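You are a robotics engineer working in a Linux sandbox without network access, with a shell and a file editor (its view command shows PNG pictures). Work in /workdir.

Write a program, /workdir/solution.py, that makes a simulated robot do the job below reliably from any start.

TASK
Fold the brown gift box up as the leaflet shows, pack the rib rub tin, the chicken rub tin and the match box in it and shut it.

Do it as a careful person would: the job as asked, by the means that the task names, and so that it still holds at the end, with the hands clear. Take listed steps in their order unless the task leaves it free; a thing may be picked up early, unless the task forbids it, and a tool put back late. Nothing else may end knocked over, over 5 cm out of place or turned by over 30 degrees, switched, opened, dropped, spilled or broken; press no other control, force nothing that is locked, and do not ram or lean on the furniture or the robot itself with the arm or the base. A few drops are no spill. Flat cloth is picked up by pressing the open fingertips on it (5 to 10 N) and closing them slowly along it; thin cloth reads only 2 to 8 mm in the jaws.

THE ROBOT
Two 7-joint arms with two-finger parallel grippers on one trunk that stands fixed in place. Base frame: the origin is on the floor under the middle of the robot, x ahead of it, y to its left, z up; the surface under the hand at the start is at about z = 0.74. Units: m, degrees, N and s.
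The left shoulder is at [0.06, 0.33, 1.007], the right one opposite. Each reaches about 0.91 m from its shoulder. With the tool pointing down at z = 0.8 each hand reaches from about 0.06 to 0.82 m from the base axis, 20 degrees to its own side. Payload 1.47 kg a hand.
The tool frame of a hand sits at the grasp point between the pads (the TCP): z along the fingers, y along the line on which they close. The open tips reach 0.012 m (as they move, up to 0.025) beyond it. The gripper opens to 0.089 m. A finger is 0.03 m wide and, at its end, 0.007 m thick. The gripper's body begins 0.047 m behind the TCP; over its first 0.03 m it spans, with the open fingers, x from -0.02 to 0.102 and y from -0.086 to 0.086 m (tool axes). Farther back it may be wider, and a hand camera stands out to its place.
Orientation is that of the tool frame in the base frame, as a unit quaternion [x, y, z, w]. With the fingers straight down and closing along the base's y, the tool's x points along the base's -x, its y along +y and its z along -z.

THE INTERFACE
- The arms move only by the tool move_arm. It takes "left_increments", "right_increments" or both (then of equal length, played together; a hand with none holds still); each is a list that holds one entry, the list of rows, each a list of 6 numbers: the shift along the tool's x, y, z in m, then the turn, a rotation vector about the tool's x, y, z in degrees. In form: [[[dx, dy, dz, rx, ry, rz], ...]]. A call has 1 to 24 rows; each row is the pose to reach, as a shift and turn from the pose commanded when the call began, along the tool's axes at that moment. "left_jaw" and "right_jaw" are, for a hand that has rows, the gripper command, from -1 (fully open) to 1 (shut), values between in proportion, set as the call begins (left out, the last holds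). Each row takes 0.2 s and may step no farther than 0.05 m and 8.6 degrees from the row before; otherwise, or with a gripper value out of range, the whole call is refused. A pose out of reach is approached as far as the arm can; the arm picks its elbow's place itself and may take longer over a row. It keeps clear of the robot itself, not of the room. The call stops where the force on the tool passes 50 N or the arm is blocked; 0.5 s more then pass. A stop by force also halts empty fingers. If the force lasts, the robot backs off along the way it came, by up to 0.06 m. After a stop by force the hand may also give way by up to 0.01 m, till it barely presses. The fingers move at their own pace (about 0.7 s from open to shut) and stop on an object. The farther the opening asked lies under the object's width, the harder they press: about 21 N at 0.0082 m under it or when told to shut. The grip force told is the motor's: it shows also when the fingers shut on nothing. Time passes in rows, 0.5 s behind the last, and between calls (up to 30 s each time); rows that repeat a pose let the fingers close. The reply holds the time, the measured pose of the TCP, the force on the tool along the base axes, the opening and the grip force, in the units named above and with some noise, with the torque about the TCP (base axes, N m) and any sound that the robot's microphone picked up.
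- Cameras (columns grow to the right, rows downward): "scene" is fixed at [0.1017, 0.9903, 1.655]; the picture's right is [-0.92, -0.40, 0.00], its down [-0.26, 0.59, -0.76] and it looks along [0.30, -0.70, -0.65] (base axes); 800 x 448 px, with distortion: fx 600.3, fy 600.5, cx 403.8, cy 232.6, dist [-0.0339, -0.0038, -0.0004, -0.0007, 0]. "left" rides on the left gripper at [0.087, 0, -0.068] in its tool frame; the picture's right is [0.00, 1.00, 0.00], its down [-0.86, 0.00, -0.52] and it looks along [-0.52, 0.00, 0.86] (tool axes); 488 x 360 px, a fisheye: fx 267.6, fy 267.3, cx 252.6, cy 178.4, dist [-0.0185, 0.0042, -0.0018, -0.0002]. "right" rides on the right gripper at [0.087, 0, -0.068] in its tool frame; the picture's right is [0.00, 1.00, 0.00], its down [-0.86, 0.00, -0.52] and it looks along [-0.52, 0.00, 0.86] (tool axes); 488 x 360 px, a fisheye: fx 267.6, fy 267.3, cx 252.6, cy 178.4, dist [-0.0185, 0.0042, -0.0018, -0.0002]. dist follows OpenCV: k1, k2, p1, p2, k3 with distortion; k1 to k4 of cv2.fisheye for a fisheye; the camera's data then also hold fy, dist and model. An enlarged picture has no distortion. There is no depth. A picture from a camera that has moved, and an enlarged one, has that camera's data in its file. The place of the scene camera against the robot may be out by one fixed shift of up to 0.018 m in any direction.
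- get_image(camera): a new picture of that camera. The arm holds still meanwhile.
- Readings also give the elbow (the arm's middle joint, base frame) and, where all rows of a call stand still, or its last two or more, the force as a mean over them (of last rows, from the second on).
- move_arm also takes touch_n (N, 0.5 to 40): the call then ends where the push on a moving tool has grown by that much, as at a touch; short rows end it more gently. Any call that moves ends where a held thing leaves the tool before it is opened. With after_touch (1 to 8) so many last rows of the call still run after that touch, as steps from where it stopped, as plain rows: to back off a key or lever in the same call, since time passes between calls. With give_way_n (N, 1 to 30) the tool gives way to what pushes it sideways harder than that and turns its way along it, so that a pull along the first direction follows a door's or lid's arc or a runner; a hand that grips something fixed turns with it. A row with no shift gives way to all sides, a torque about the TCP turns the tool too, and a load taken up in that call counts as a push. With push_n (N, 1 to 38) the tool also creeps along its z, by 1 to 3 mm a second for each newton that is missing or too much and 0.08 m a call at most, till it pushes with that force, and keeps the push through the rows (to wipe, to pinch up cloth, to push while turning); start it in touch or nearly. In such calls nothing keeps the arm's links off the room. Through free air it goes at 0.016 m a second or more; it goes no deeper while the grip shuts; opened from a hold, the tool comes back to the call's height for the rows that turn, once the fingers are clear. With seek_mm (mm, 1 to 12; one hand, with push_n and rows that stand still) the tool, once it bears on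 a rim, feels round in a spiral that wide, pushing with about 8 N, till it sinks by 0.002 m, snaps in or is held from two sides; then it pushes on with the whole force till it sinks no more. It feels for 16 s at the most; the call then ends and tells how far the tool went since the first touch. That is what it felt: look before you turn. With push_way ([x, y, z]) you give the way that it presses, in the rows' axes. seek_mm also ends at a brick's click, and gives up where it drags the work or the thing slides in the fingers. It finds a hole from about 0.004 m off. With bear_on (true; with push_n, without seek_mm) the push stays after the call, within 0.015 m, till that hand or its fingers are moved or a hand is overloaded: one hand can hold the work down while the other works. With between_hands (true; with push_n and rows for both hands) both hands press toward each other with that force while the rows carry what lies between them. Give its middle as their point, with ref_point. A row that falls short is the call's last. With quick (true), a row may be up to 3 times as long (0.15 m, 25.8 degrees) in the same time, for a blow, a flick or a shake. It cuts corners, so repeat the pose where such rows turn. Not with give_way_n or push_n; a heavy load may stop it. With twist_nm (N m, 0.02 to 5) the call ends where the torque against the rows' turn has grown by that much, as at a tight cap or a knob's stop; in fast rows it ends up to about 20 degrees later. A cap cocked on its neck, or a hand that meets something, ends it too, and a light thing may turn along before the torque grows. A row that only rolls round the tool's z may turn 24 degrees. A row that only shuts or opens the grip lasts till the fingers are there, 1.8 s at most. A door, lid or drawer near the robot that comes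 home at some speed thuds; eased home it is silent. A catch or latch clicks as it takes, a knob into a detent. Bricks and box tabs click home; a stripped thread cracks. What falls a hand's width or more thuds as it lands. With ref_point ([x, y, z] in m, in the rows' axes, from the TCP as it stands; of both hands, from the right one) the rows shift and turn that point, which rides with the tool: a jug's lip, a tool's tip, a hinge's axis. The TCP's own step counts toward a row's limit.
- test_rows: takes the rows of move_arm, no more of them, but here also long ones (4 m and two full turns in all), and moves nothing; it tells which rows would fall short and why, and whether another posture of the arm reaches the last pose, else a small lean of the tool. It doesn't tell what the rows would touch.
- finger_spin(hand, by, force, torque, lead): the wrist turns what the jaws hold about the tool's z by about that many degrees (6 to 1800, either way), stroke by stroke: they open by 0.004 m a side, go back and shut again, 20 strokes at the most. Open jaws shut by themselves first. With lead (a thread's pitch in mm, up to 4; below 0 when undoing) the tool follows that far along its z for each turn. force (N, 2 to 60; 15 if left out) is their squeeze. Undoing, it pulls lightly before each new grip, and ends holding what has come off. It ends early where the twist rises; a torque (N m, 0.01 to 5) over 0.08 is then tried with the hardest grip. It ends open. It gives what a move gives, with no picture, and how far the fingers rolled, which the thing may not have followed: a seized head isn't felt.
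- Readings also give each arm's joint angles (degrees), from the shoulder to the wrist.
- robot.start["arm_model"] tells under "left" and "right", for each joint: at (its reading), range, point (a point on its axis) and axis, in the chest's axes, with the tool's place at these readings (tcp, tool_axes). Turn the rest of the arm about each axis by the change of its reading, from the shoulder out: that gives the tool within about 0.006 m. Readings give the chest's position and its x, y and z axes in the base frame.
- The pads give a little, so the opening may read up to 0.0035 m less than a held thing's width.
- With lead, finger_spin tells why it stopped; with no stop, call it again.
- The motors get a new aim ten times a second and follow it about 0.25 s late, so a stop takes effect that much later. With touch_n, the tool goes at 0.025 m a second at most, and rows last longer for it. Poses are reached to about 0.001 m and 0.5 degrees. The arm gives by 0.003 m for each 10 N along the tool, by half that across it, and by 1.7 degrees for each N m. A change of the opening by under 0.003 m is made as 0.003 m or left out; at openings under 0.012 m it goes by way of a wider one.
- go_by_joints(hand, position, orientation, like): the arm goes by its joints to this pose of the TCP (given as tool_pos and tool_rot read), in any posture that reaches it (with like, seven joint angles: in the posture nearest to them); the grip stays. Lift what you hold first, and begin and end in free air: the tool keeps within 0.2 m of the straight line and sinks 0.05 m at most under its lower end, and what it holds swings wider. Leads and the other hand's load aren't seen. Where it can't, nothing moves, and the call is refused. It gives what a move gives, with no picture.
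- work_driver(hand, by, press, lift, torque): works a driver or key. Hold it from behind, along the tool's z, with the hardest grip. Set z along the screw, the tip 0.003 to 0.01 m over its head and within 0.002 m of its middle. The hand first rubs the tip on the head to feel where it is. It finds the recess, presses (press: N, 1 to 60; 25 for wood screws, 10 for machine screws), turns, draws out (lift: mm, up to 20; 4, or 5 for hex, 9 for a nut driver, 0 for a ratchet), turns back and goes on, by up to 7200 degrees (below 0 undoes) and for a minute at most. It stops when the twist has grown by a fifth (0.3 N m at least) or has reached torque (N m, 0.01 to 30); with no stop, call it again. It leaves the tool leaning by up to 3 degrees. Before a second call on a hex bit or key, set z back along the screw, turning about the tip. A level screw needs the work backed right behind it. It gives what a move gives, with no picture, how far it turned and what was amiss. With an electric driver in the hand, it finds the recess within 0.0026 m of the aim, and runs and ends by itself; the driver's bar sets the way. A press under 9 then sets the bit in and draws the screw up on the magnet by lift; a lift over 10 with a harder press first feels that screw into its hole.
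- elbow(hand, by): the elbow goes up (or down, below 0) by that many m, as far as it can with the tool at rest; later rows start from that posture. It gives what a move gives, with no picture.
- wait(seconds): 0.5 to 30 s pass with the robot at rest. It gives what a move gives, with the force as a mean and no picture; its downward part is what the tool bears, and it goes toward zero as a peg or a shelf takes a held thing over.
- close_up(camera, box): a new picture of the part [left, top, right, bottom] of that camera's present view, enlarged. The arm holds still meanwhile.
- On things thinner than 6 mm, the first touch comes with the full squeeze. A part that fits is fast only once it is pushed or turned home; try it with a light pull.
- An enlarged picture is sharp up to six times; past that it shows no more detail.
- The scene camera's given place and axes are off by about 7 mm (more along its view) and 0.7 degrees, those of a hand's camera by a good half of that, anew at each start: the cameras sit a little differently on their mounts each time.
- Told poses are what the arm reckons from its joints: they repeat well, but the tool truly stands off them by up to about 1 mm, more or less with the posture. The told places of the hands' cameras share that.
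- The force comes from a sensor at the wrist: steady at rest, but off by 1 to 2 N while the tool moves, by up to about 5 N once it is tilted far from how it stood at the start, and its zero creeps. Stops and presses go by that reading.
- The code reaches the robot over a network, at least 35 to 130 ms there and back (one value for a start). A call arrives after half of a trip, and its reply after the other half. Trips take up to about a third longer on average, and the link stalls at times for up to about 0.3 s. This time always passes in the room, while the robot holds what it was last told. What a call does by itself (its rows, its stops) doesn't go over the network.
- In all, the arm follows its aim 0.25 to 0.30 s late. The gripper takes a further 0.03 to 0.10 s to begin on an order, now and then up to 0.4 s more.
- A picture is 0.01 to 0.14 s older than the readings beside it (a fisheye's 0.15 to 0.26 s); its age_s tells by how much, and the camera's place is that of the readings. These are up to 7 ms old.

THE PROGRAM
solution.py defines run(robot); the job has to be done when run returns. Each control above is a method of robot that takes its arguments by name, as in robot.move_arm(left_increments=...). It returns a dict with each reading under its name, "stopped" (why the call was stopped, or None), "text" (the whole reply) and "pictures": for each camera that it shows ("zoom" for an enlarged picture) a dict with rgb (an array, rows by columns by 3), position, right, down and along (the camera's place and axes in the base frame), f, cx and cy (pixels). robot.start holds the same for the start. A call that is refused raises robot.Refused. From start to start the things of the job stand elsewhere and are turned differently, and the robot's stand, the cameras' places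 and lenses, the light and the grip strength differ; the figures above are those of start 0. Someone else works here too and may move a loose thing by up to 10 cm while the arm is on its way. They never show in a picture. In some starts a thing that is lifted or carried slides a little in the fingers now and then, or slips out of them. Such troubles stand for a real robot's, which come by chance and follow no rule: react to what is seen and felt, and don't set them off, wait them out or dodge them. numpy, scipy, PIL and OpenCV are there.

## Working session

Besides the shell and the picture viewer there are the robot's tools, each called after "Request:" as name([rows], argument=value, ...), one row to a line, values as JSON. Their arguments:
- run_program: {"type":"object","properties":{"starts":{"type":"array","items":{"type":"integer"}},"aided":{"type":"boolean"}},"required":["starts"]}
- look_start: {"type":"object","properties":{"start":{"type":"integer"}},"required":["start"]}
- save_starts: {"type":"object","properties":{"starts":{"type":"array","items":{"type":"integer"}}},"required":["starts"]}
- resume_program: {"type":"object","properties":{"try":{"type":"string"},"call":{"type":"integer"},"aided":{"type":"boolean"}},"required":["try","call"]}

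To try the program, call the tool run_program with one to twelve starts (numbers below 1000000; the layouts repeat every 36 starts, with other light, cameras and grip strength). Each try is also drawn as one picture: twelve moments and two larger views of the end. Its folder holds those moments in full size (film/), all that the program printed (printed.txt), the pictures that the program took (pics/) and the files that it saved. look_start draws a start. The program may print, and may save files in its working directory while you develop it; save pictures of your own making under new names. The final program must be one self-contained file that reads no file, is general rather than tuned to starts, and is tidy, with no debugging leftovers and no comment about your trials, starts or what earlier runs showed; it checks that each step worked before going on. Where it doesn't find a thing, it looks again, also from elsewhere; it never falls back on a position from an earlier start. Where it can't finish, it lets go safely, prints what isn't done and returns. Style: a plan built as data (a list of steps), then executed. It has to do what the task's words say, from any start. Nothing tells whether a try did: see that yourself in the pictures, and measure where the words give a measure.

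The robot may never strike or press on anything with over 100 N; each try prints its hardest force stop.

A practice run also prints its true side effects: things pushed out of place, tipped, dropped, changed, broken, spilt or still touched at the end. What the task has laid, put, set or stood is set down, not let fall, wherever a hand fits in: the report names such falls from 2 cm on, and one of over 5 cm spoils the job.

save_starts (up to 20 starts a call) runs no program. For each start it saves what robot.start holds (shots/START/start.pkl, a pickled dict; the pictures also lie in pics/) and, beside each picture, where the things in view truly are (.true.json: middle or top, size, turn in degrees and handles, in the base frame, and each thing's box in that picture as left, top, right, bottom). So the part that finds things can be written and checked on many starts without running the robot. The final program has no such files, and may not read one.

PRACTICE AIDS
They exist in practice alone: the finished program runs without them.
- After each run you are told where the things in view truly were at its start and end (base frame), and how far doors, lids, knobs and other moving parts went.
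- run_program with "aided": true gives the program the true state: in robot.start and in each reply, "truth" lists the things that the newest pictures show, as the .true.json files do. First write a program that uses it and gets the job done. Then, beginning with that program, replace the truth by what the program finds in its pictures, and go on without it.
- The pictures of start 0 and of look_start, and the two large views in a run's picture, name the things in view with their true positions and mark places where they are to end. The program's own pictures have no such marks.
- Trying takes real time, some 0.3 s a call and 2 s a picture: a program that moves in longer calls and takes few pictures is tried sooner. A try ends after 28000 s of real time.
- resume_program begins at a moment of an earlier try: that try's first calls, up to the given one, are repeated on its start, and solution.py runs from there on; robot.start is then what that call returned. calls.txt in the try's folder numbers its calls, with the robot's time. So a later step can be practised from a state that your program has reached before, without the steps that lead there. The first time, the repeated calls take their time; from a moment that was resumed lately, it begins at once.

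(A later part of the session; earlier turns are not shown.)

```bash
cd /workdir && cat src/p5_job.py
```

```text
# ---------------------------------------------------------------- the job

SQUARE = -90  # the box's yaw when its front wall faces the robot
PINCHED = 0.0032  # the opening of jaws that are shut on the card
WALL = 0.0095  # that of jaws shut on a finished side wall
REACH = 0.67  # how far from its shoulder a hand grips from above with ease
STROKES = 16
RISING = [{'back': angle} for angle in range(0, 90, 15)]
SHUTTING = [{'lid': lid, 'flap': flap}
            for lid, flap in ((5, 55), (25, 60), (45, 65), (56, 100), (65, 60), (68, 105), (80, 50), (85, 95))]
# The way of the fingers that back the box while it is shut: the places of their tips and where they point.
BACKSTOP = (((190, 110, 130), (-6, 0, -8)), ((70, 110, 80), (-15, -4, -12)),
            ((-15, 98, 62), (-15, -8, -11)), ((-15, 83, 62), (-15, -8, -11)))
# Edges by which the blank can be pushed round anticlockwise: the place, the way out, and what it turns about.
HANDLES = np.array([((222, -62), (0, -1), (-115, 65)), ((-222, 62), (0, 1), (115, 65)),
                    ((92, 298), (1, 0), (0, -44)), ((-167, -98), (-1, 0), (0, 235)),
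                    ((160, 218), (1, 0), (-35, -64)), ((120, -136), (0, -1), (-145, 104))])
# A fingertip's way and pressure, how far the wrist stands aside of the tip, how the blank will lie meanwhile,
# and the least and the greatest x that it covers.
Stroke = namedtuple('Stroke', 'spots force lean stations span', defaults=[None])
Load = namedtuple('Load', 'hand rest')  # a hand that carries an item, and where it could set it down


def rolling(side):
    """The ways in which a side wall may stand, from flat to rolled in."""
    stages = (0, 0, 0), (20, 0, 0), (40, 0, 0), (45, 45, 30), (50, 50, 55), (70, 55, 70), (90, 90, 90)
    return [dict(zip((f'{side} outer', f'{side} top', f'{side} inner'), stage)) for stage in stages]


def on_front(box, hand='right'):
    return box.pinch('front', SIDE[hand] * 72, -111.5, (0, 1), (-SIDE[hand], 0))


def on_wing(box):
    return box.pinch('left wing', -132, 210, (1, 0), (0, -1))


def on_flap(box, hand):
    return box.pinch('flap', SIDE[hand] * 68, 305, (-SIDE[hand], -0.47), (0, -1))


def over_side(box, hand, x, z, lean, opening=0.0):
    """The pose with the inner finger's pad ending at this place by a side wall, the hand leaning outward."""
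    k = SIDE[hand]
    R = rot(box.V(0, 1, 0), k * lean) @ rot(box.V(1, 0, 0), 3) @ pointing(-UP, box.V(0, 1, 0))
    return pad(box.P(k * x, -42, z + 2.5), R, opening, box.V(-k, 0, 0))


def turning(box, angle):
    """The strokes in which a fingertip, sliding on the table, pushes the blank round by one of its edges."""
    for place, outward, pivot in HANDLES * (np.sign(angle), 1):
        stations = [box.swung((*pivot, 0), UP, angle * t) for t in np.linspace(0, 1, 7)]
        normals = [station.V(*outward, 0) for station in stations]
        spots = [station.P(*place, 0) + normal * (np.abs(normal) @ (0.005, 0.015, 0))
                 for station, normal in zip(stations, normals)]
        span = np.percentile([station.rim()[0][:, 0] for station in stations], (0, 100))
        spots = np.array([spots[0] + normals[0] * 0.008, *spots])
        yield Stroke(spots, 3, leaning(spots), stations, span)


def dragging(box, shift):
    """The stroke in which a fingertip pressed on the blank drags it; the blank follows by half of the way.

    The wrist goes ahead of the tip as far as the arm allows, since a tip that is pushed ahead judders.
    """
    shift = shift * min(1, 0.11 / np.linalg.norm(shift))
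    spots = box.P(0, 30, 0) + np.outer((-0.5, 1.5), shift)
    lean = max(np.outer(np.linspace(0.1, 0, 5), unit(shift)), key=lambda lean: min(0, ease(spots + lean) + 0.01))
    return Stroke(spots, 7, lean, [box.moved(shift * t) for t in np.linspace(0, 1, 5)])


def nearer_hand(points):
    return 'left' if np.mean(points[..., 1]) > 0 else 'right'


def leaning(spots):
    """How far the wrist stays behind a fingertip that has to reach these spots."""
    return np.array([np.interp(spots[:, 0].max(), [0.58, 0.72], [0, -0.09]), 0, 0])


def shoulder(hand):
    return np.array([0.06, -SIDE[hand] * 0.33, 1.007])


def reach(hand, point):
    return np.linalg.norm((point - shoulder(hand))[..., :2], axis=-1)


def ease(places):
    """By how much the nearer hand's wrist, above these places, stays in reach and on its own side."""
    hand = nearer_hand(places)
    far = reach(hand, places)
    return min(far.min() - 0.31, REACH - far.max(), 0.1 - (SIDE[hand] * places[:, 1]).max())


class Job:
    """What is known of the things on the table, and all that is done with them."""

    def __init__(self, robot):
        self.arms = Arms(robot)
        self.edge = None
        self.box = BLANK
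        self.items = {}
        self.held = None
        self.load = None
        self.views, self.looked = [], None

    @property
    def bench(self):
        """The box as it is now, at the place where both arms can work on it."""
        return self.box.laid((max(0.495, self.edge + 0.1), 0), SQUARE)

    # ------------------------------------------------------------ looking

    def watch_post(self, hand):
        """Where a hand is out of the way and its camera sees the box."""
        k = SIDE[hand]
        return Pose(self.bench.P(k * 258, -20, 367), rot((1, 0, 0), k * 15) @ down(-k * 90))

    def stand_by(self, *hands):
        for hand in hands:
            if not self.arms.aim[hand].near(self.watch_post(hand), 0.005, 2):
                self.arms.go(hand, self.watch_post(hand), 'watch')

    def look_round(self):
        """Pictures in all directions from high above the table."""
        def above(hand, turn):
            return Pose(np.array([0.47, -SIDE[hand] * 0.2, TABLE + 0.34]), down(180 - SIDE[hand] * turn))

        arms = self.arms
        arms.move({hand: [Pose(above(hand, 0).p, arms.aim[hand].R)] for hand in HANDS},
                  dict.fromkeys(HANDS, WIDE), free=True)
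        for hand in HANDS:
            arms.go(hand, above(hand, 0), 'survey')
        views = arms.views()
        for turn in (0, 90, 180):
            arms.move({hand: [above(hand, turn + 22.5 * i) for i in range(1, 5)] for hand in HANDS}, turn=23)
            views += arms.views()
        return views

    def survey(self):
        views = self.look_round()
        found = fit(views, find_blank(views, find_edge(views)), 'card', calibrate=True)
        require(found.sound(300), 'the flat box is not in view')
        self.box, self.edge = found.thing, find_edge(views)
        for name in ITEMS:
            self.items[name] = find_item(views, name, GRID[..., 0] > self.edge)
            require(self.items[name], f'the {name} is not in view')

    def pictures(self):
        """Pictures from both hands: new ones, unless nothing has happened since the last."""
        if self.looked is not self.arms.reply:
            self.views = self.arms.views()
            self.looked = self.arms.reply
        return self.views

    def look(self, *ways):
        """Finds the box anew; `ways` are other ways in which it may be folded by now."""
        found = find_box(self.pictures(), self.box, ways, self.edge)
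        require(found, 'the box is not in view')
        self.box = found
        return found

    def search_box(self, ways):
        """With both hands free: finds the box, from other places too if need be."""
        found = find_box(self.pictures(), self.box, ways, self.edge)
        if not found:
            found = find_box(self.look_round(), self.box, ways, self.edge)
            self.stand_by(*HANDS)
        require(found, 'the box is not in view')
        self.box = found

    def confirm_fold(self, plate, angle):
        """Checks by looking that a plate has left the place where it stood unfolded."""
        self.box = self.box.bent({plate: angle})
        folded = self.look()
        if left_behind(self.pictures(), folded.bent({plate: 0}), folded, self.edge):
            self.box = folded.bent({plate: 0})
            raise Failed(f'the {plate} did not fold')

    def confirm_shut(self, angle, otherwise):
        """Checks that the lid is down so far and its flap inside, from where the flap would show against the table."""
        self.stand_by(*HANDS)
        self.arms.move({hand: [self.watch_post(hand).shifted((-0.17, 0, -0.1))] for hand in HANDS})
        box = self.look(*SHUTTING)
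        require(box.angle('lid') > angle and box.angle('flap') > 78, otherwise)

    # ------------------------------------------------------------ holding and letting go

    def draw_back(self, *hands):
        """Lets go with these hands and takes them away."""
        arms = self.arms
        away = {hand: arms.aim[hand].back(0.08) for hand in hands if arms.aim[hand].p[2] < TABLE + 0.3}
        jaws = {hand: arms.opening(hand) + 0.028 for hand in away if 0.001 < arms.opening(hand) < 0.08}
        if jaws:
            arms.grip(jaws)
        aside = {hand: -SIDE[hand] * np.clip(0.25 + SIDE[hand] * pose.p[1], 0, 0.15) for hand, pose in away.items()}
        if away:
            arms.move({hand: [pose, pose.shifted([0, aside[hand], 0.06])] for hand, pose in away.items()}, free=True)
        self.stand_by(*hands)

    def carried(self, hand, box):
        """The pose of a hand that holds the box, if the box is to lie like this."""
        turn, (p, R) = box.R @ self.box.R.T, self.arms.aim[hand]
        return Pose(box.c + turn @ (p - self.box.c), turn @ R)

    def strayed(self, distance, angle):
        box, bench = self.box, self.bench
        return box.angle('back') > 45 and not Pose(box.c, box.R).near(Pose(bench.c, bench.R), distance, angle)

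    def slide_home(self, hand):
        """Slides the box with the hand that holds it back to its place, if it has strayed."""
        self.look()
        if self.strayed(0.012, 3):
            self.arms.move({hand: [self.carried(hand, self.bench)]}, step=0.012, turn=3)
            self.box = self.bench

    def take_hold(self, hand, pose, posture, what):
        """A hand comes from outside and above, and pinches the card; the other one then lets go."""
        arms = self.arms
        arms.go(hand, pose.back(0.11).shifted([0, -SIDE[hand] * 0.1 * abs(pose.R[2, 2]), 0.04]), posture)
        arms.move({hand: [pose.back(0.06), pose]}, {hand: 0.045}, step=0.03, free=True)
        arms.grip({hand: 0})
        arms.has(hand, PINCHED, 0.0012, what)
        self.draw_back(OTHER[hand])

    def hold_front(self, hand):
        self.draw_back(OTHER[hand])
        self.take_hold(hand, on_front(self.look(), hand), 'front', 'the front wall')
        self.slide_home(hand)

    def hold_flap(self, hand):
        self.take_hold(hand, on_flap(self.look(), hand), 'flap', 'the tuck flap')
        self.slide_home(hand)

    def hold_ears(self, hand):
        """A hand pinches both ears of its side and presses them on the floor, which keeps both walls upright."""
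        arms, k, helper = self.arms, SIDE[hand], OTHER[hand]
        self.hold(Job.hold_front, helper)
        box = self.look().bent({f'{hand} front ear': 90, f'{hand} back ear': 90})
        R = rot(box.V(1, 0, 0), 1) @ pointing(-UP, box.V(0, -1, 0))

        def on_ear(wall, along):
            return tip(box.bent(back=wall).P(k * (104.8 + along), 70.6, on=f'{hand} back ear'), R, PINCHED)

        def front(wall):
            return on_front(box.bent(front=wall), helper)

        # The back wall is set upright by its ear alone first, so that the two ears come close enough together.
        lean = min(box.angle('back'), 86)
        first = on_ear(lean, 52)
        arms.go(hand, first.shifted(box.V(k * 0.01, -0.02, 0.15)), 'ears')
        arms.move({hand: [first.shifted(UP * 0.07), first]}, {hand: 0.055}, step=0.03, free=True)
        arms.grip({hand: 0})
        arms.has(hand, PINCHED, 0.0012, 'the back ear')
        arms.move({hand: [on_ear(a, 52) for a in [*steps(lean, 90, 4), 90, 90]]})
        arms.move({hand: [on_ear(90, 52)] * 3 + [on_ear(80, 66.5)], helper: [front(80)]}, {hand: 0.04}, step=0.008)
        arms.grip({hand: 0})
        arms.has(hand, PINCHED, 0.0012, 'the ears')
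        arms.move({hand: [on_ear(a, 66.5) for a in (83, 86, 88, 90)], helper: [front(a) for a in (83, 86, 88, 90)]})
        last = on_ear(90, 66.5)
        arms.move({hand: [last.shifted(-UP * 0.008)] * 3 + [last] * 2})
        self.box = box.bent(front=90, back=90)
        self.draw_back(helper)
        box = self.look()
        require(min(box.angle('front'), box.angle('back')) > 83, 'the walls did not come upright')

    def hold_side(self, hand):
        """A hand pinches a finished side wall."""
        arms = self.arms
        if arms.aim[hand].p[2] > TABLE + 0.1:
            box = self.look()
            arms.go(hand, over_side(box, hand, 110, 150, 0, 0.04), 'side')
            arms.move({hand: [over_side(box, hand, 85, 110, 0, 0.04), over_side(box, hand, 85, 40, 0, 0.04)]},
                      {hand: 0.04}, step=0.02, free=True)
        arms.move({hand: [over_side(self.box, hand, 100, 40, 0, WALL)] * 3}, {hand: 0})
        arms.has(hand, WALL, 0.002, 'the side wall')
        self.draw_back(OTHER[hand])
        self.slide_home(hand)

    def stand_free(self, *ways):
        """Both hands let go and stand by, and the box is at its place."""
        self.draw_back(*HANDS)
        self.search_box(ways)
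        if self.strayed(0.015, 5) and self.box.angle('lid') < 60:
            take_hold = self.hold_flap if self.box.angle('flap') > 30 else self.hold_front
            take_hold('left')
            self.draw_back('left')

    def hold(self, how, *details):
        """Sees to it that the box is held in this way."""
        if self.held != (how, *details):
            how(self, *details)
            self.held = (how, *details)

    def recover(self, ways):
        """After a mishap: what is still carried is set down, and the hands let go."""
        if self.load and self.load.hand in self.arms.holding:
            self.put_back(*self.load)
        self.load = self.held = None
        self.arms.holding.clear()
        if self.edge is not None:
            self.stand_free(*ways)

    # ------------------------------------------------------------ bringing the blank to the table's edge

    def leeway(self, spots, span):
        """By how much a finger stays on the table and in reach, and the blank between the robot and the leaflet."""
        x = spots[:, 0] - self.edge
        return min(x.min() - 0.025, 0.45 - x.max(), ease(spots + leaning(spots)),
                   span[0] - max(0.145, self.edge - 0.13), self.edge + 0.51 - span[1])

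    def best_turn(self, box, goal):
        """The stroke that turns the blank on best, or the drag that has to come before it."""
        turn, options = wrap(goal.yaw - box.yaw), []
        for angle in {np.clip(turn, -limit, limit) for limit in (15, 30, 50)}:
            wanted = goal.P(0, 55) if angle == turn else np.array([max(self.edge + 0.16, 0.425), 0.02, TABLE])
            for stroke, (x, y) in product(turning(box, angle), product(np.linspace(-0.12, 0.12, 9).round(3), repeat=2)):
< truncated lines 321-535 >
...f.items[name].c) - REACH + 0.05)
            arms.move({hand: [on_top(0.035), on_top(0.006)]}, {hand: 0}, step=0.025, free=True)
            arms.press(hand, [arms.aim[hand]] * 10, 7)
            arms.move({hand: [arms.aim[hand].shifted(pull)]}, step=0.007)
            arms.move({hand: [arms.aim[hand].shifted(UP * 0.13)]}, step=0.03, free=True)
            self.items[name] = self.items[name].moved(pull * 0.8)
        if not self.see_item(hand, name):
            self.search_item(name)

    def reach_for(self, name):
        """Brings the nearer hand over an item and makes sure that it lies there; gives that hand."""
        for _ in range(6):
            place = self.items[name].c
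            hand = nearer_hand(place)
            if reach(hand, place) > REACH:
                self.pull_nearer(name, hand)
                continue
            self.arms.go(hand, self.grasp(name, hand).shifted(UP * 0.13), 'pick')
            if not self.see_item(hand, name):
                self.search_item(name)
            elif np.linalg.norm(self.items[name].c - place) < 0.03:
                return hand
        raise Failed(f'the {name} cannot be reached')

    def take(self, name):
        """Shuts a hand on an item; gives that hand."""
        arms, width = self.arms, ITEMS[name].width / 1000
        hand = self.reach_for(name)
        pose = self.grasp(name, hand)
        if pose.gap(arms.aim[hand])[1] > 90:
            arms.go(hand, pose.shifted(UP * 0.13), 'pick')
        arms.move({hand: [pose.shifted(UP * 0.1), pose.shifted(UP * 0.025)]}, {hand: width + 0.026}, free=True)
        require(not arms.move({hand: [pose]}, touch_n=6), f'a finger came down on the {name}')
        arms.grip({hand: 0})
        arms.has(hand, width, 0.004, f'the {name}')
        self.load = Load(hand, pose)
        return hand

    def set_down(self, hand, pose):
        """Lowers what a hand holds till it rests, and opens the jaws just enough."""
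        arms = self.arms
        arms.move({hand: [pose.shifted(-UP * 0.005)]}, step=0.006, touch_n=4)
        require(arms.pose(hand).p[2] < pose.p[2] + 0.018, 'something is in the way')
        self.load = None
        arms.move({hand: [arms.aim[hand]]}, {hand: arms.opening(hand) + 0.006}, free=True)
        arms.move({hand: [pose.shifted(UP * 0.022)]}, free=True)

    def put_back(self, hand, pose):
        """Takes what a hand holds high over everything to a place on the table and sets it down."""
        aim, high = self.arms.aim[hand], pose.shifted(UP * 0.11)
        with suppress(Failed):
            self.arms.move({hand: [aim.shifted(UP * (high.p[2] - aim.p[2]))]})
        self.arms.move({hand: [high.shifted((aim.p[0] - high.p[0], 0, 0)), high]})
        self.set_down(hand, pose)

    def room_needed(self):
        """The cells of the table that the blank sweeps on its way, and that the hands need beside it."""
        box, stations = self.box, [self.bench.moved((0, y, 0)) for y in (-0.055, 0.055)]
        for _ in range(STROKES):
            if stroke := self.next_stroke(box):
                stations += stroke.stations[1:] + [block(30, 30, 1).laid(stroke.spots[0], 0)]
                box = stroke.stations[-1]
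        stations += [box.laid((box.c + self.bench.c) / 2, SQUARE), block(600, 90, 1).laid(self.bench.P(0, 95), SQUARE)]
        return np.any([footprint(station, 0.02) for station in stations], axis=0)

    def make_room(self):
        """Sets aside the items that lie where the blank has to pass."""
        needed = self.room_needed()
        for name in sorted(ITEMS, key=lambda name: -abs(self.items[name].c[1])):
            if (footprint(self.items[name]) & needed).any():
                spot = self.free_spot(name, needed)
                if np.linalg.norm(spot - self.items[name].c) > 0.02:
                    self.set_aside(name, spot)

    def free_spot(self, name, needed):
        """The place within the nearer hand's reach where an item is least in the way."""
        place = self.items[name].c
        hand = nearer_hand(place)
        x, y, far = GRID[..., 0] - self.edge, -SIDE[hand] * GRID[..., 1], reach(hand, GRID)
        free = (x > 0.085) & (x < 0.36) & (y > 0.1) & (y < 0.52) & (far > 0.28) & (far < REACH - 0.05)
        for other in set(ITEMS) - {name}:
            free &= clearance(footprint(self.items[other])) > 0.085
        require(free.any(), f'there is no free place for the {name}')
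        merit = np.minimum(clearance(needed), 0.105) - 0.2 * np.linalg.norm(GRID - place, axis=-1)
        return GRID[free][merit[free].argmax()]

    def set_aside(self, name, spot):
        arms, hand = self.arms, self.take(name)
        shift = spot - self.items[name].c
        grasp, goal = arms.aim[hand], arms.aim[hand].shifted(shift)
        arms.move({hand: [grasp.shifted(UP * 0.035), goal.shifted(UP * 0.035), goal.shifted(UP * 0.015)]})
        self.set_down(hand, goal)
        self.items[name] = self.items[name].moved(shift)
        arms.move({hand: [goal.shifted(UP * 0.15)]})

    def in_box(self, x, y, z, opening=0.0):
        """The pose with the fingertips at this place and the jaws closing along the box."""
        return tip(self.box.P(x, y, z), pointing(-UP, self.box.V(0, -1, 0)) @ rot((0, 1, 0), -3), opening)

    def aloft(self, hand):
        """Where a hand that works in the box can turn round without its camera meeting the lid."""
        return Pose(self.box.P(SIDE[hand] * 240, -20, 310), down(180 - SIDE[hand] * 35))

    def put_in(self, name, place):
        """Carries an item low over the table to the box, looks how it sits in the jaws, and sets it down inside."""
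        arms, width = self.arms, ITEMS[name].width / 1000
        hand = self.take(name)
        k, grasp = SIDE[hand], arms.aim[hand]
        lifted, (clear, beside) = grasp.shifted(UP * 0.03), (self.in_box(k * x, -8, 36, width) for x in (335, 215))
        out = lifted.shifted((0, -k * max(0, k * (lifted.p[1] - clear.p[1])), 0))
        turn = k * (k * (bearing(beside.R) - bearing(grasp.R)) % 360 - 35)
        way = [Pose(out.p + (clear.p - out.p) * t, rot(UP, turn * t) @ grasp.R) for t in np.linspace(0, 1, 5)]
        arms.move({hand: [lifted, *way, beside]})
        self.load = Load(hand, Pose(grasp.p, way[-1].R))
        self.items[name] = item = self.items[name].carried(grasp, arms.aim[hand])

        self.look()
        seen = fit_item([view for view in self.pictures() if view.hand == hand], item)
        ahead = ((seen.thing if seen.sound(12) else item).c - arms.aim[hand].p) @ arms.aim[hand].R[:, 0] * 1000
        require(-32 < ahead < 4, f'the {name} has slid in the jaws')
        arms.move({hand: [beside.shifted(UP * 0.065), self.in_box(place, 4 + ahead, 101, width)]})
        self.set_down(hand, self.in_box(place, 4 + ahead, 9, width))
        return hand

    def push_along(self, hand, name, place, end):
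        """The shut fingers push an item in the box from one place toward an end wall."""
        way = np.sign(end)
        behind = way * (ITEMS[name].width / 2 + 12.3)
        first, last = place - behind - way * 5, end - behind
        self.arms.move({hand: [self.in_box(first, 1, 30)] * 2}, {hand: 0})
        require(not self.arms.move({hand: [self.in_box(first, 1, 6)]}, touch_n=6), f'a finger came down on the {name}')
        self.arms.move({hand: [self.in_box(last, 1, 6), self.in_box(last - way * 4, 1, 20)]}, step=0.01)

    def pack(self, name, place, end):
        """Sets an item down in the box at `place`, where the gripper fits in, and pushes it along to `end`."""
        arms = self.arms
        seen = find_packed(self.pictures(), name, self.look())
        if seen is None:
            hand, x = self.put_in(name, place), place
        else:
            hand, x = 'left' if end < 0 else 'right', seen[0]
            arms.go(hand, self.aloft(hand), 'ears')
            arms.move({hand: [self.in_box(x, 1, 130)]})
        if end != place and (end - x) * np.sign(end) > 8:
            self.push_along(hand, name, x, end)
        arms.move({hand: [arms.aim[hand].shifted(UP * 0.09), self.aloft(hand)]})
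        self.stand_by(hand)
        seen = find_packed(self.pictures(), name, self.look())
        require(seen is not None, f'the {name} is not in the box')
        require(end == place or (end - seen[0]) * np.sign(end) < 12, f'the {name} is not at its end of the box')

    # ------------------------------------------------------------ shutting

    def crease_flap(self):
        """Bends the flap far over and back. The lid yields and the box slides off meanwhile, so it is drawn home."""
        arms, box = self.arms, self.box
        self.box = box.bent(flap=58)
        angles = *steps(box.angle('flap'), 122, 8), *steps(122, 58, 8)
        arms.move({'left': [on_flap(box.bent(flap=angle), 'left') for angle in angles]})
        arms.move({'left': [on_flap(self.bench.moved((-0.018, 0, 0)), 'left')]}, step=0.008, turn=2)
        self.box = self.bench

    def fold_wing(self, hand):
        """A finger pushes a wing round and the jaws squeeze it flat on the lid; it springs back to a right angle."""
        arms, box, k, wing = self.arms, self.look(), SIDE[hand], f'{hand} wing'
        R = pointing(box.V(-k, 0, 0, 'lid'), box.V(0, -1, 0, 'lid'))

        def behind(angle, gap=0):
            point = box.bent({wing: angle}).P(k * 139, 208, -3.2 * abs(cos(angle)) - gap, wing)
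            return pad(point, R, 0.085, box.V(0, 0, 1, 'lid'), 0.0032)

        start, flat = behind(0, 14), tip(box.P(k * 62, 208, CARD, 'lid'), R, 0.006)
        arms.go(hand, start.back(0.11).shifted(box.V(0, -0.05, 0.03)), 'lid')
        arms.move({hand: [start.back(0.04), start]}, {hand: 0.085}, free=True)
        arms.move({hand: list(map(behind, np.linspace(0, 125, 10)))})
        arms.move({hand: [flat] * 4}, {hand: 0.012})
        arms.move({hand: [flat] * 3 + [behind(a, 3) for a in (120, 105, 90, 75)] + [behind(75, 3).back(0.07)]},
                  {hand: 0.085}, free=True)
        self.draw_back(hand)
        self.confirm_fold(wing, 88)

    def tuck(self):
        """The left hand leads the lid down and its flap in behind the front wall; the right one backs the box."""
        arms, box = self.arms, self.look()
        require(box.c[0] > self.edge + 0.06, "the box stands too near the table's edge")
        R, front = pointing(-UP, box.V(-1, 0, 0)), box.V(0, -1, 0)

        def behind(lid, flap, along, gap=0):
            bent = box.bent(lid=lid, flap=flap)
            gap += 3.2 * abs(R[:, 1] @ bent.V(0, 0, 1, 'flap'))
            return pad(bent.P(-15, 269 + along, -gap, 'flap'), R, 0.085, front, 0.0032)

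        backing = [tip(box.P(*place), pointing(box.V(*way), box.V(0, 1, 0))) for place, way in BACKSTOP]
        first = box.angle('lid'), box.angle('flap'), 36
        arms.go('right', backing[0], 'backstop')
        arms.move({'right': backing[1:]}, {'right': 0}, free=True)
        arms.go('left', behind(*first, 25).shifted(box.V(-0.1, 0, 0.04)), 'tuck')
        arms.move({'left': [behind(*first, 25)]}, {'left': 0.085})
        stages = (25, 85), (45, 108), (58, 118)
        keys = [first] + [(max(lid, first[0]), flap, 36) for lid, flap in stages if flap > first[1]]
        arms.move({'left': [behind(*key) for key in tween(keys, [5] * 3)]})
        # The front finger now keeps the flap inside, while the rear one pushes the lid down.
        pressing = (-47, 96), (-48, 89), (-53, 86), (-62, 84), (-73, 82), (-73, 79)
        arms.move({'left': [pad(box.P(-15, y, z), R, 0.085, front) for y, z in pressing]}, step=0.004)
        arms.move({'left': [arms.aim['left'].shifted(box.V(0, -0.008, z)) for z in (0.012, 0.1)],
                   'right': backing[-2::-1]}, {'left': WIDE}, free=True)
        self.box = box.bent(lid=71, flap=103)
        self.confirm_shut(63, 'the flap did not go in')

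    def press_lid(self):
        arms, box = self.arms, self.look()

        def at(z):
            return tip(box.P(0, -48, z), pointing(-UP, box.V(-1, 0, 0)))

        arms.go('left', at(180), 'tuck')
        arms.move({'left': [at(150)] * 3 + [at(135)]}, {'left': 0})
        arms.move({'left': [at(73.5)]}, step=0.005, touch_n=18)
        short = arms.pose('left').p[2] - at(76).p[2]
        self.draw_back('left')
        self.box = box.bent(lid=90, flap=90)
        require(short < 0.004, 'something keeps the lid up')
        self.confirm_shut(80, 'the lid did not stay shut')


# A step: what it does, by which action, how the box is held for it, and how the box may be folded if it fails.
Step = namedtuple('Step', 'what action details hold ways', defaults=((), None, ()))
FREE = (Job.stand_free,)

PLAN = [
    Step('find the box and the things to pack', Job.survey),
    Step("bring the blank to the table's edge", Job.bring_to_edge),
    Step('raise the front wall', Job.raise_front),
    Step('raise the back wall', Job.raise_back, hold=(Job.hold_front, 'right'), ways=RISING),
    Step('fold the left back ear in', Job.fold_ear, ('left', 'back'), (Job.hold_front, 'right')),
    Step('fold the left front ear in', Job.fold_ear, ('left', 'front'), (Job.hold_front, 'right')),
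    Step('fold the right back ear in', Job.fold_ear, ('right', 'back'), (Job.hold_front, 'left')),
    Step('fold the right front ear in', Job.fold_ear, ('right', 'front'), (Job.hold_front, 'left')),
    Step('roll the left side wall in', Job.roll_side, ('left',), (Job.hold_ears, 'right'), rolling('left')),
    Step('roll the right side wall in', Job.roll_side, ('right',), (Job.hold_side, 'left'), rolling('right')),
    Step('pack the match box', Job.pack, ('match box', -30, -62), FREE),
    Step('pack the rib rub tin', Job.pack, ('rib rub tin', 26, 60), FREE),
    Step('pack the chicken rub tin', Job.pack, ('chicken rub tin', -4, -4), FREE),
    Step('crease the tuck flap', Job.crease_flap, hold=(Job.hold_flap, 'left')),
    Step("fold the lid's right wing", Job.fold_wing, ('right',), (Job.hold_flap, 'left')),
    Step("fold the lid's left wing", Job.fold_wing, ('left',), (Job.hold_flap, 'right')),
    Step('tuck the flap in', Job.tuck, hold=FREE, ways=SHUTTING),
    Step('press the lid shut', Job.press_lid),
]
TRIES = 6


def carry_out(job, step):
    """Does one step, anew if it goes wrong; gives whether it is done."""
    for again in range(TRIES):
        try:
            if again:
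                job.recover(step.ways)
            if step.hold:
                job.hold(*step.hold)
            step.action(job, *step.details)
            return True
        except Failed as trouble:
            print(f'Could not {step.what}: {trouble}.')
    with suppress(Failed):
        job.recover(step.ways)
    return False


def run(robot):
    job = Job(robot)
    for number, step in enumerate(PLAN):
        if not carry_out(job, step):
            print('Not done:', '; '.join(left.what for left in PLAN[number:]) + '.')
            return
    print('The box is folded, packed and shut.')
```

```bash
cd /workdir && sed -n 318,540p src/p5_job.py
```

```text
        for angle in {np.clip(turn, -limit, limit) for limit in (15, 30, 50)}:
            wanted = goal.P(0, 55) if angle == turn else np.array([max(self.edge + 0.16, 0.425), 0.02, TABLE])
            for stroke, (x, y) in product(turning(box, angle), product(np.linspace(-0.12, 0.12, 9).round(3), repeat=2)):
                shift = np.array([x, y, 0])
                if self.leeway(stroke.spots + shift, stroke.span + x) > 0.008 * shift.any():
                    astray = np.linalg.norm(stroke.stations[-1].P(0, 55) + shift - wanted) + np.hypot(x, y)
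                    options.append((abs(angle) / 25 - 0.6 * shift.any() - astray / 0.15, shift, stroke))
        require(options, 'there is no room to turn the blank')
        _, shift, stroke = max(options, key=lambda option: option[0])
        return dragging(box, shift) if shift.any() else stroke

    def next_stroke(self, box):
        """The stroke that comes next on the blank's way; None once its front wall sticks out over the table's edge."""
        least, most = 0.009, min(0.045, self.edge - 0.2)
        place = self.edge + 0.1395 - (least + most) / 2, np.interp(self.edge, [0.2, 0.38], [0.12, 0.06])
        goal = box.laid(place, SQUARE)
        if abs(wrap(SQUARE - box.yaw)) > 4.5:
            return self.best_turn(box, goal)
        shift = goal.P(72, -139.5) - box.P(72, -139.5)
        return dragging(box, shift) if (np.abs(shift[:2]) > ((most - least) / 2, 0.025)).any() else None

    def stroke(self, spots, force, lean):
        arms, hand = self.arms, nearer_hand(spots + lean)
        first = on_corner(spots[0], pointing(-lean - UP * 0.22, np.array([0, -SIDE[hand], 0])))
        arms.move({hand: [first.shifted(UP * 0.06)]}, {hand: 0}, free=True)
        arms.move({hand: [first.shifted(UP * 0.007)]}, step=0.02)
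        arms.press(hand, [arms.aim[hand]] * 8, force)
        require(abs(arms.pose(hand).p[2] - first.p[2] - 0.002) < 0.007, 'the finger did not come down where it should')
        arms.move({hand: [arms.aim[hand].shifted(spot - spots[0]) for spot in spots[1:]]}, step=0.007)
        arms.move({hand: [arms.aim[hand].shifted(UP * 0.04)]}, step=0.014, free=True)
        arms.move({hand: [self.watch_post(hand)]})

    def bring_to_edge(self):
        """Turns and drags the blank till its front wall sticks out over the table's edge."""
        for _ in range(STROKES):
            self.make_room()
            self.stand_by(*HANDS)
            stroke = self.next_stroke(self.look())
            if not stroke:
                return
            self.stroke(stroke.spots, stroke.force, stroke.lean)
            self.box = stroke.stations[-1]
            self.look()
        raise Failed('the blank does not follow the finger')

    # ------------------------------------------------------------ folding

    def raise_front(self):
        """The left hand holds the floor down; the right one hooks the front wall from below and creases it."""
        arms = self.arms
        if self.box.angle('front') > 35:
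            self.hold(Job.hold_front, 'right')
        else:
            self.bring_to_edge()
            self.hook_front()
        box = self.box
        nearer = np.array([min(0, 0.48 - box.c[0]), 0, -0.002])
        self.box, self.held = box.bent(front=71), (Job.hold_front, 'right')
        arms.move({'right': [on_front(box.bent(front=a)).shifted(nearer * np.clip((a - 71) / 30, 0, 1))
                             for a in [*steps(box.angle('front'), 143, 7), 143, 143, *steps(143, 71, 8)]]})
        arms.grip({'right': 0.02})
        arms.move({'right': [on_front(self.look())]}, free=True)
        arms.grip({'right': 0})
        arms.has('right', PINCHED, 0.0012, 'the front wall')

    def hook_front(self):
        arms, box, opening = self.arms, self.box, 0.058
        pinch, out = on_front(box.bent(front=68)), box.V(0, -1, 0)

        def hook(angle, depth, gap):
            rim = box.bent(front=angle).P(72, -139.5, 0, 'front')
            return pad(rim + (pinch.R[:, 2] * depth + out * gap) / 1000, pinch.R, opening, out)

        def on_floor(z):
            return tip(box.P(-50, -5, z), rot(box.V(1, 0, 0), -10) @ pointing(-UP, box.V(0, 1, 0)), 0.08)

        arms.move({'left': [on_floor(60), on_floor(10)]}, {'left': 0.08})
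        arms.bear_down('left', 20)
        below = hook(0, 13, 8)
        arms.go('right', below.shifted(box.V(0, 0.04, 0.12)), 'hook')
        arms.move({'right': [below.shifted(UP * 0.045), below]}, {'right': opening}, step=0.025)
        arms.move({'right': [hook(0, 13, 0)] * 2 + [hook(10, 13, -1.5), hook(25, 15, -1.5), pinch]}, step=0.007)
        for opening in (0.046, 0.034, 0.022, 0.012, 0):
            arms.grip({'right': opening})
        self.box = box.bent(front=68)
        self.draw_back('left')
        if arms.opening('right') < 0.001:
            self.box = box
        arms.has('right', PINCHED, 0.0012, 'the front wall')

    def raise_back(self):
        """The right hand tips the blank, so that the left one can pinch the lid's wing and bend the back wall by it."""
        arms, box, bench = self.arms, self.box, self.bench
        halfway = np.clip(0.44, self.edge + 0.09, self.edge + 0.15), box.c[1]

        def state(tilt, back, lid, front, way):
            place = [np.interp(way, [0, 0.5, 1], [box.c[i], halfway[i], bench.c[i]]) for i in (0, 1)]
            level = box.laid(place, box.yaw + wrap(SQUARE - box.yaw) * way)
            return level.bent(front=71 + front, back=back, lid=lid).swung((0, 0, 0), (0, 1, 0), tilt).grounded()

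        def lead(keys, counts):
            states = [state(*key) for key in tween(keys, counts)]
            self.box = states[-1]
            arms.move({'left': list(map(on_wing, states)), 'right': list(map(on_front, states))})

        first = max(0, box.angle('back'))
        start, upright, creased = (13 * (first < 25), first, 0, 0, 0.5), (0, 85, 0, 0, 1), (0, 143, -13, -14, 1)
        self.box = state(0, first, 0, 0, 0.5)
        arms.move({'right': [on_front(state(*key)) for key in tween([(0, first, 0, 0, 0), start], [6])]})
        wing = on_wing(state(*start))
        arms.go('left', wing.back(0.08).shifted(UP * 0.1), 'wing' if first < 45 else 'lid')
        arms.move({'left': [wing.back(0.06), wing]}, {'left': 0.05}, step=0.025)
        arms.grip({'left': 0})
        arms.has('left', PINCHED, 0.0012, "the lid's wing")
        rising = [key for key in [(11, 15, 6, 6, 0.5), (0, 50, 4, 6, 0.5)] if key[1] > first]
        lead([start, *rising, upright], [4, 7, 8][2 - len(rising):])
        lead([upright, creased], [9])
        arms.wait(11)
        lead([creased, upright], [9])
        self.box = self.box.bent(back=76)
        self.draw_back('left')

    def fold_ear(self, hand, wall):
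        """The shut fingers push an ear round till it lies flat on its wall; it springs back to a right angle."""
        arms, box, ear = self.arms, self.look(), f'{hand} {wall} ear'
        k, out = SIDE[hand], 1 if wall == 'back' else -1
        slant, swing, roll = (25, 17, 0.3) if wall == 'back' else (35, 4, 0)
        along = pointing(box.V(-k * cos(slant), -out * sin(slant), 0, wall), box.V(0, out * roll, 1, wall))

        def behind(angle, gap=0, height=24):
            R = rot(box.V(0, 1, 0, wall), -k * np.interp(angle, [90, 140], [0, swing])) @ along
            bent = box.bent({ear: angle})
            gap += np.abs(R.T @ bent.V(0, 0, 1, ear)) @ (16, 6.3, 0)
            return tip(bent.P(k * (146.8 - 8 * sin(angle)), out * (66.5 + height), -gap, ear), R)

        start, end = behind(0, 10, 38), behind(70, 4)
        arms.go(hand, start.back(0.07).shifted(UP * 0.11), f'{wall} ear')
        arms.move({hand: [start.back(0.06), start]}, {hand: 0}, free=True)
        arms.move({hand: [behind(0, 0, 32), *map(behind, np.linspace(15, 178, 12)), behind(178)]})
        arms.move({hand: [*(behind(a, 4) for a in steps(178, 70, 18)),
                          end.back(0.07).shifted(UP * 0.05), end.back(0.09).shifted(UP * 0.1)]})
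        self.stand_by(hand)
        self.confirm_fold(ear, 89)

    def raise_side(self, hand):
        """The holding hand tips the box, so that a finger gets under the side wall and can push it upright."""
        arms, box, k, holder = self.arms, self.box, SIDE[hand], OTHER[hand]
        level, half, full = (self.carried(holder, box.swung((-k * 108.2, 0, 0), (0, 1, 0), -k * tilt))
                             for tilt in (0, 5, 11))
        under = over_side(box, hand, 238, 12, 50)
        outside = under.shifted(box.V(k * 0.06, 0, 0.004))
        arms.go(hand, outside.shifted(UP * 0.13), 'side')
        arms.move({hand: [outside.shifted(UP * 0.065), outside], holder: [half, full]}, {hand: 0})
        arms.move({hand: [under]}, step=0.02)
        arc = [over_side(box, hand, 108.2 + r * cos(a) + 10 * sin(a), 1.4 + r * sin(a) - 14 * cos(a), lean)
               for a, r, lean in tween([(12, 130, 50), (92, 118, 35)], [11])]
        arms.move({hand: [under, under, *arc], holder: [half, level]})

    def roll_side(self, hand):
        """Raises a side wall, rolls it over the ears into the box and presses its tabs into the floor's slots."""
        arms, box = self.arms, self.look()

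        def finger(*place):
            return over_side(box, hand, *place)

        arms.clicks = 0
        if box.angle(f'{hand} outer') < 75:
            self.raise_side(hand)
        else:
            arms.go(hand, finger(110, 150, 20, 0.06), 'side')
        over = [(92, 120, 33), (73, 104, 30), (62, 79, 30), (64, 58, 20), (66, 45, 12)]
        arms.move({hand: [finger(*place, 0.06) for place in over]}, {hand: 0.06}, step=0.012)
        arms.move({hand: [finger(74, 36, 5, 0.04), finger(74, 8, 0, 0.04)]}, {hand: 0.04}, step=0.01)
        for opening in (0.03, 0.02):
            arms.move({hand: [finger(111 - opening * 1000, 8, 0, opening)]}, {hand: opening})
        arms.move({hand: [finger(100, 8, 0, WALL)] * 3}, {hand: 0})
        arms.has(hand, WALL, 0.002, 'the side wall')

        arms.move({hand: [finger(70, 14, 0, 0.07)]}, {hand: 0.07})
        for force in (15, 30):
            if arms.clicks < 2:
                arms.press(hand, [arms.aim[hand]] * 8, force)
        arms.move({hand: [finger(70, 40, 0, 0.07)]}, free=True)
        self.box = box.bent(rolling(hand)[-1], **{f'{hand} {wall} ear': 90 for wall in ('front', 'back')})
        require(arms.clicks >= 2, "the side wall's tabs did not click home")

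    # ------------------------------------------------------------ the things that go into the box

    def grasp(self, name, hand):
        """The pose that holds an item by its long sides."""
        item, easiest = self.items[name], SIDE[hand] * 60
        R = down(easiest + wrap(item.yaw - easiest, 180))
        return tip(item.c + R[:, 0] * 0.012 + UP * 0.006, R @ rot((0, 1, 0), -3), ITEMS[name].width / 1000)

    def see_item(self, hand, name):
        """Finds an item anew with one hand's camera; gives whether it is in view."""
        near = np.linalg.norm(GRID - self.items[name].c, axis=-1) < 0.22
        found = find_item(self.arms.views([hand]), name, near)
        self.items[name] = found or self.items[name]
        return found is not None

    def search_item(self, name):
        found = find_item(self.look_round(), name, GRID[..., 0] > self.edge)
        require(found, f'the {name} is not in view')
        self.items[name] = found
        self.stand_by(*HANDS)

    def pull_nearer(self, name, hand):
        """Drags an item that lies too far off for a grip from above, with the fingertips on its top."""
        arms, outward = self.arms, unit((self.items[name].c - shoulder(hand)) * (1, 1, 0))
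        R = pointing(outward * sin(30) - UP * cos(30), -outward)

        def on_top(height):
            return on_corner(self.items[name].c + UP * (ITEMS[name].height / 1000 + height) + outward * 0.025, R)

        arms.go(hand, on_top(0.12), 'reach')
        if self.see_item(hand, name):
            pull = -outward * (reach(hand, self.items[name].c) - REACH + 0.05)
            arms.move({hand: [on_top(0.035), on_top(0.006)]}, {hand: 0}, step=0.025, free=True)
            arms.press(hand, [arms.aim[hand]] * 10, 7)
            arms.move({hand: [arms.aim[hand].shifted(pull)]}, step=0.007)
            arms.move({hand: [arms.aim[hand].shifted(UP * 0.13)]}, step=0.03, free=True)
            self.items[name] = self.items[name].moved(pull * 0.8)
```

```bash
cd /workdir && cat src/p4_arms.py && cat src/p2_model.py
```

```text
# ---------------------------------------------------------------- moving

# The joint angles near which an arm begins a piece of work, so that it stays within its ranges.
POSTURES = {
    'survey': (0, -20, 0, 110, 0, 70, -150),
    'watch': (0, -10, 0, 110, 20, 70, 110),
    'hook': (35, 0, 35, 150, -60, 35, 30),
    'front': (30, 0, 20, 135, -20, 35, -30),
    'wing': (-20, 30, 10, 110, 70, 80, 120),
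    'back ear': (0, 34, -16, 100, 66, 92, 150),
    'front ear': (-20, 10, 10, 130, 70, 80, 0),
    'ears': (-15, 12, 42, 115, -10, 55, -145),
    'side': (0, 10, 0, 130, 50, 60, 20),
    'pick': (0, 0, 0, 120, 0, 60, -30),
    'reach': (0, 40, 0, 70, 0, 90, -150),
    'flap': (-15, 25, 10, 105, 65, 85, 10),
    'lid': (-25, 45, 22, 96, 72, 83, 46),
    'tuck': (10, 0, 10, 100, 0, 70, 120),
    'backstop': (-10, 20, 10, 110, 50, 60, -30),
}
GIVE = 0.00045  # m by which an arm yields for each newton


def paced(start, ways, step, turn):
    """Rows, each a pose for every moving hand, that lead from the start along the ways in small steps."""
    rows, last = [], start
    for i in range(max(map(len, ways.values()))):
        goal = {hand: way[min(i, len(way) - 1)] for hand, way in ways.items()}
        gaps = np.array([last[hand].gap(goal[hand]) for hand in ways])
        count = max(1, int(np.ceil((gaps / (step, turn)).max() - 1e-3)))
        rows += [{hand: last[hand].toward(goal[hand], j / count) for hand in ways} for j in range(1, count + 1)]
        last = goal
    return rows


def increment(start, pose):
    turn = Rotation.from_matrix(start.R.T @ pose.R).as_rotvec(degrees=True)
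    return (start.R.T @ (pose.p - start.p)).tolist() + turn.tolist()


class Arms:
    """Both arms, moved by poses in the room. After every call it checks that they still hold what they should."""

    def __init__(self, robot):
        self.robot, self.reply = robot, robot.start
        self.aim = {hand: self.pose(hand) for hand in HANDS}
        self.unsure = set(HANDS)
        self.holding = {}
        self.clicks = 0
        self.mounts = {hand: np.zeros(6) for hand in HANDS}

    def pose(self, hand):
        place, turn = self.reply[f'{hand}_tool_pos'], self.reply[f'{hand}_tool_rot']
        return Pose(np.array(place, float), Rotation.from_quat(turn).as_matrix())

    def opening(self, hand):
        return self.reply[f'{hand}_opening']

    def force(self, hand):
        return np.array(self.reply.get(f'{hand}_mean force', self.reply[f'{hand}_contact_force']))

    def call(self, control, **arguments):
        try:
            self.reply = getattr(self.robot, control)(**arguments)
        except self.robot.Refused as refusal:
            raise Failed(f'the robot refused a move ({refusal})') from None
        self.clicks += self.reply['text'].count('click')
        return self.reply['stopped']

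    def check_holds(self):
        for hand, width in list(self.holding.items()):
            if self.opening(hand) < width / 2:
                del self.holding[hand]
                raise Failed(f'the {hand} hand lost its hold')

    def reached(self, row, distance, angle):
        """Whether the hands stand at these poses, but for what they yield to the force on them."""
        return all(self.pose(hand).near(pose.shifted(self.force(hand) * GIVE), distance, angle)
                   for hand, pose in row.items())

    def play(self, rows, jaws, **options):
        """One call of move_arm; gives why it was stopped, if it was."""
        for hand in rows[0]:
            options[f'{hand}_increments'] = [[increment(self.aim[hand], row[hand]) for row in rows]]
            if hand in jaws:
                options[f'{hand}_jaw'] = float(np.clip(1 - 2 * jaws[hand] / WIDE, -1, 1))
                self.holding.pop(hand, None)
        stopped = self.call('move_arm', **options)
        if not (stopped or 'push_n' in options or self.reached(rows[-1], 0.015, 6)):
            stopped = 'at the end of its reach'
        for hand, pose in rows[-1].items():
            self.aim[hand] = self.pose(hand) if stopped else pose
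            if stopped or not self.reached({hand: pose}, 0.004, 2):
                self.unsure.add(hand)
        self.check_holds()
        require(not stopped or 'left the tool' in stopped or 'as was asked' in stopped, f'the arm was {stopped}')
        return stopped

    def move(self, ways, jaws=(), step=0.045, turn=8.4, free=False, **options):
        """Leads hands along lists of poses; gives whether a touch ended that. `free` ways end in free air."""
        rows = paced(self.aim, ways, step, turn)
        for _ in range(8):
            stopped = self.play(rows[:24], jaws, **options)
            if stopped and 'as was asked' in stopped:
                return True
            rows, jaws = rows[int(stopped.split()[3]) - 1 if stopped else 24:], ()
            if not rows:
                break
            rows = paced(self.aim, {hand: [row[hand] for row in rows] for hand in ways}, step, turn)
        require(not rows, 'a move did not come to its end')
        if free:
            self.aim.update({hand: self.pose(hand) for hand in self.unsure & set(ways)})
            self.unsure -= set(ways)
        return False

    def press(self, hand, way, force, **options):
        """Leads a hand along a way while it pushes straight down."""
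        downward = (self.aim[hand].R.T @ -UP).tolist()
        self.play(paced(self.aim, {hand: way}, 0.045, 8.4), (), push_n=force, push_way=downward, **options)
        sunk = self.pose(hand).p - self.force(hand) * GIVE - self.aim[hand].p
        self.aim[hand] = self.aim[hand].shifted(UP * sunk[2])
        self.unsure.add(hand)

    def bear_down(self, hand, force):
        """Presses a hand down and keeps that up, without dragging sideways at what lies under it."""
        self.press(hand, [self.aim[hand]] * 8, force)
        eased = self.aim[hand].shifted(self.force(hand) * (1, 1, 0) * GIVE)
        self.press(hand, [eased] * 4, force, bear_on=True)

    def go(self, hand, pose, posture):
        """Brings a hand through free air to a pose, with the arm in one of the postures."""
        stopped = self.call('go_by_joints', hand=hand, position=pose.p.tolist(), like=list(POSTURES[posture]),
                            orientation=Rotation.from_matrix(pose.R).as_quat().tolist())
        self.aim[hand] = self.pose(hand) if stopped else pose
        self.unsure.discard(hand)
        require(not stopped, f'the arm was {stopped}')

    def grip(self, jaws):
        self.move({hand: [self.aim[hand]] for hand in jaws}, jaws)

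    def has(self, hand, width, leeway, what):
        """Checks by the opening that the shut jaws are on the thing meant, and keeps an eye on that from now on."""
        require(abs(self.opening(hand) - width) <= leeway, f'the {hand} hand did not get hold of {what}')
        self.holding[hand] = width

    def wait(self, seconds):
        self.call('wait', seconds=seconds)

    def views(self, hands=HANDS):
        self.wait(0.5)
        return [View(hand, self.robot.get_image(camera=hand)['pictures'][hand], self.mounts[hand]) for hand in hands]


# ---------------------------------------------------------------- the things

class Plate:
    """A flat part: its outline, sampled densely, its thickness and the crease that it hangs on."""

    def __init__(self, outline, thickness, parent=None, crease=(0, 0), axis=(1, 0)):
        self.outline = np.array(outline, float) / 1000
        self.thickness = thickness / 1000
        self.parent = parent
        self.crease = np.array([*crease, thickness / 2]) / 1000
        self.axis = np.array([*axis, 0.0])
        points, tangents = [], []
        for a, b in zip(self.outline, np.roll(self.outline, -1, axis=0)):
            count = int(np.linalg.norm(b - a) / 0.007) + 1
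            points += [[*(a + (b - a) * (i + 0.5) / count), 0] for i in range(count)]
            tangents += [[*unit(b - a), 0]] * count
        self.points, self.tangents = np.array(points), np.array(tangents)


CARD = 2.8


def gift_box():
    """The blank lying flat: x to the right, y toward the lid, z up, the origin under the floor."""
    def both(half):
        return half + [(-x, y) for x, y in reversed(half)]

    plates = {
        'floor': Plate(both([(108.2, -66.5), (108.2, 66.5)]), CARD),
        'front': Plate(both([(4, -129.5), (8, -132.5), (11, -139.5), (104.8, -139.5), (104.8, -66.5)]),
                       CARD, 'floor', (0, -66.5), (-1, 0)),
        'back': Plate(both([(104.8, 66.5), (104.8, 139.7)]), CARD, 'floor', (0, 66.5)),
        'lid': Plate(both([(97, 139.7), (97, 269)]), CARD, 'back', (0, 139.7)),
        'flap': Plate(both([(92, 269), (92, 315), (89.3, 325.5), (82, 332.8), (72, 335.5)]), CARD, 'lid', (0, 269)),
    }
    ear = [(104.8, 68.5), (166.8, 68.5), (166.8, 121), (142, 134.3), (104.8, 137.2)]
    sides = {
        'front ear': ('front', [(x, -y) for x, y in ear]),
        'back ear': ('back', ear),
        'outer': ('floor', [(108.2, -67.3), (181.3, -67.3), (181.3, 67.3), (108.2, 67.3)]),
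        'top': ('{} outer', [(181.3, -63.7), (188.1, -63.7), (188.1, 63.7), (181.3, 63.7)]),
        'inner': ('{} top', [(188.1, -63.3), (259.2, -60.8), (259.2, -48), (260.7, -46), (260.7, -24), (259.2, -22),
                             (259.2, 22), (260.7, 24), (260.7, 46), (259.2, 48), (259.2, 60.8), (188.1, 63.3)]),
        'wing': ('lid', [(97, 141), (106, 142.5), (119, 148.7), (131, 158), (143, 171), (158, 193),
                         (160.4, 200), (160.4, 238.7), (97, 262.8)]),
    }
    for (side, k), (name, (parent, outline)) in product(SIDE.items(), sides.items()):
        plates[f'{side} {name}'] = Plate([(k * x, y) for x, y in outline], CARD, parent.format(side),
                                         (k * outline[0][0], 0), (0, -k))
    return plates


class Thing:
    """Plates joined by creases: where the first one lies and how far each crease is bent."""

    def __init__(self, plates, c, R, angles=()):
        self.plates, self.c, self.R, self.angles = plates, np.array(c, float), R, dict(angles)
        self.frames = {}

    @property
    def yaw(self):
        return bearing(self.R)

    def angle(self, name):
        return self.angles.get(name, 0)

    def bent(self, angles=(), **more):
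        return Thing(self.plates, self.c, self.R, {**self.angles, **dict(angles), **more})

    def moved(self, by):
        return Thing(self.plates, self.c + by, self.R, self.angles)

    def laid(self, place, yaw):
        """The same thing, level on the table."""
        return Thing(self.plates, [place[0], place[1], TABLE], rot(UP, yaw), self.angles)

    def carried(self, start, end):
        """The same thing after a ride with a tool from one pose to another."""
        turn = end.R @ start.R.T
        return Thing(self.plates, end.p + turn @ (self.c - start.p), turn @ self.R, self.angles)

    def swung(self, point, axis, angle):
        turn, pivot = rot(self.V(*axis), angle), self.P(*point)
        return Thing(self.plates, pivot + turn @ (self.c - pivot), turn @ self.R, self.angles)

    def grounded(self):
        return self.moved(UP * (TABLE - self.rim()[0][:, 2].min()))

    def frame(self, name):
        if name is None:
            return self.R, self.c
        if name not in self.frames:
            plate = self.plates[name]
            R, c = self.frame(plate.parent)
            turn = rot(plate.axis, self.angle(name))
            self.frames[name] = R @ turn, c + R @ (plate.crease - turn @ plate.crease)
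        return self.frames[name]

    def P(self, x, y, z=CARD / 2, on=None):
        """A point of a plate, given in millimetres as on the flat blank, in the room."""
        R, c = self.frame(on)
        return c + R @ np.array([x, y, z]) / 1000

    def V(self, x, y, z, on=None):
        """A direction that rides on a plate, in the room."""
        return self.frame(on)[0] @ np.array([x, y, z], float)

    def rim(self):
        """Points round all plates on their lower and upper faces, and the outline's direction there."""
        parts = []
        for name, plate in self.plates.items():
            R, c = self.frame(name)
            lower = plate.points @ R.T + c
            parts.append([lower, lower + R[:, 2] * plate.thickness, plate.tangents @ R.T])
        return np.concatenate(parts, axis=1)

    def rings(self, rim):
        """Splits values that belong to the rim's points by plate."""
        return np.split(rim, np.cumsum([len(plate.points) for plate in self.plates.values()])[:-1])

    def pinch(self, on, x, y, inward, camera):
        """The pose that holds a plate by its faces, with the fingertips at (x, y)."""
        return tip(self.P(x, y, on=on), pointing(self.V(*inward, 0, on), self.V(*camera, 0, on)), 0.003)


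def block(length, width, height):
    corners = [(length * i / 2, width * j / 2) for i, j in ((-1, -1), (1, -1), (1, 1), (-1, 1))]
    return Thing({'body': Plate(corners, height, axis=(0, 1))}, [0, 0, TABLE], np.eye(3))


BLANK = Thing(gift_box(), [0, 0, TABLE], np.eye(3))
Item = namedtuple('Item', 'colour length width height')
ITEMS = {
    'rib rub tin': Item('red', 94, 54, 16),
    'chicken rub tin': Item('yellow', 94, 54, 16),
    'match box': Item('blue', 110, 46, 16),
}
```

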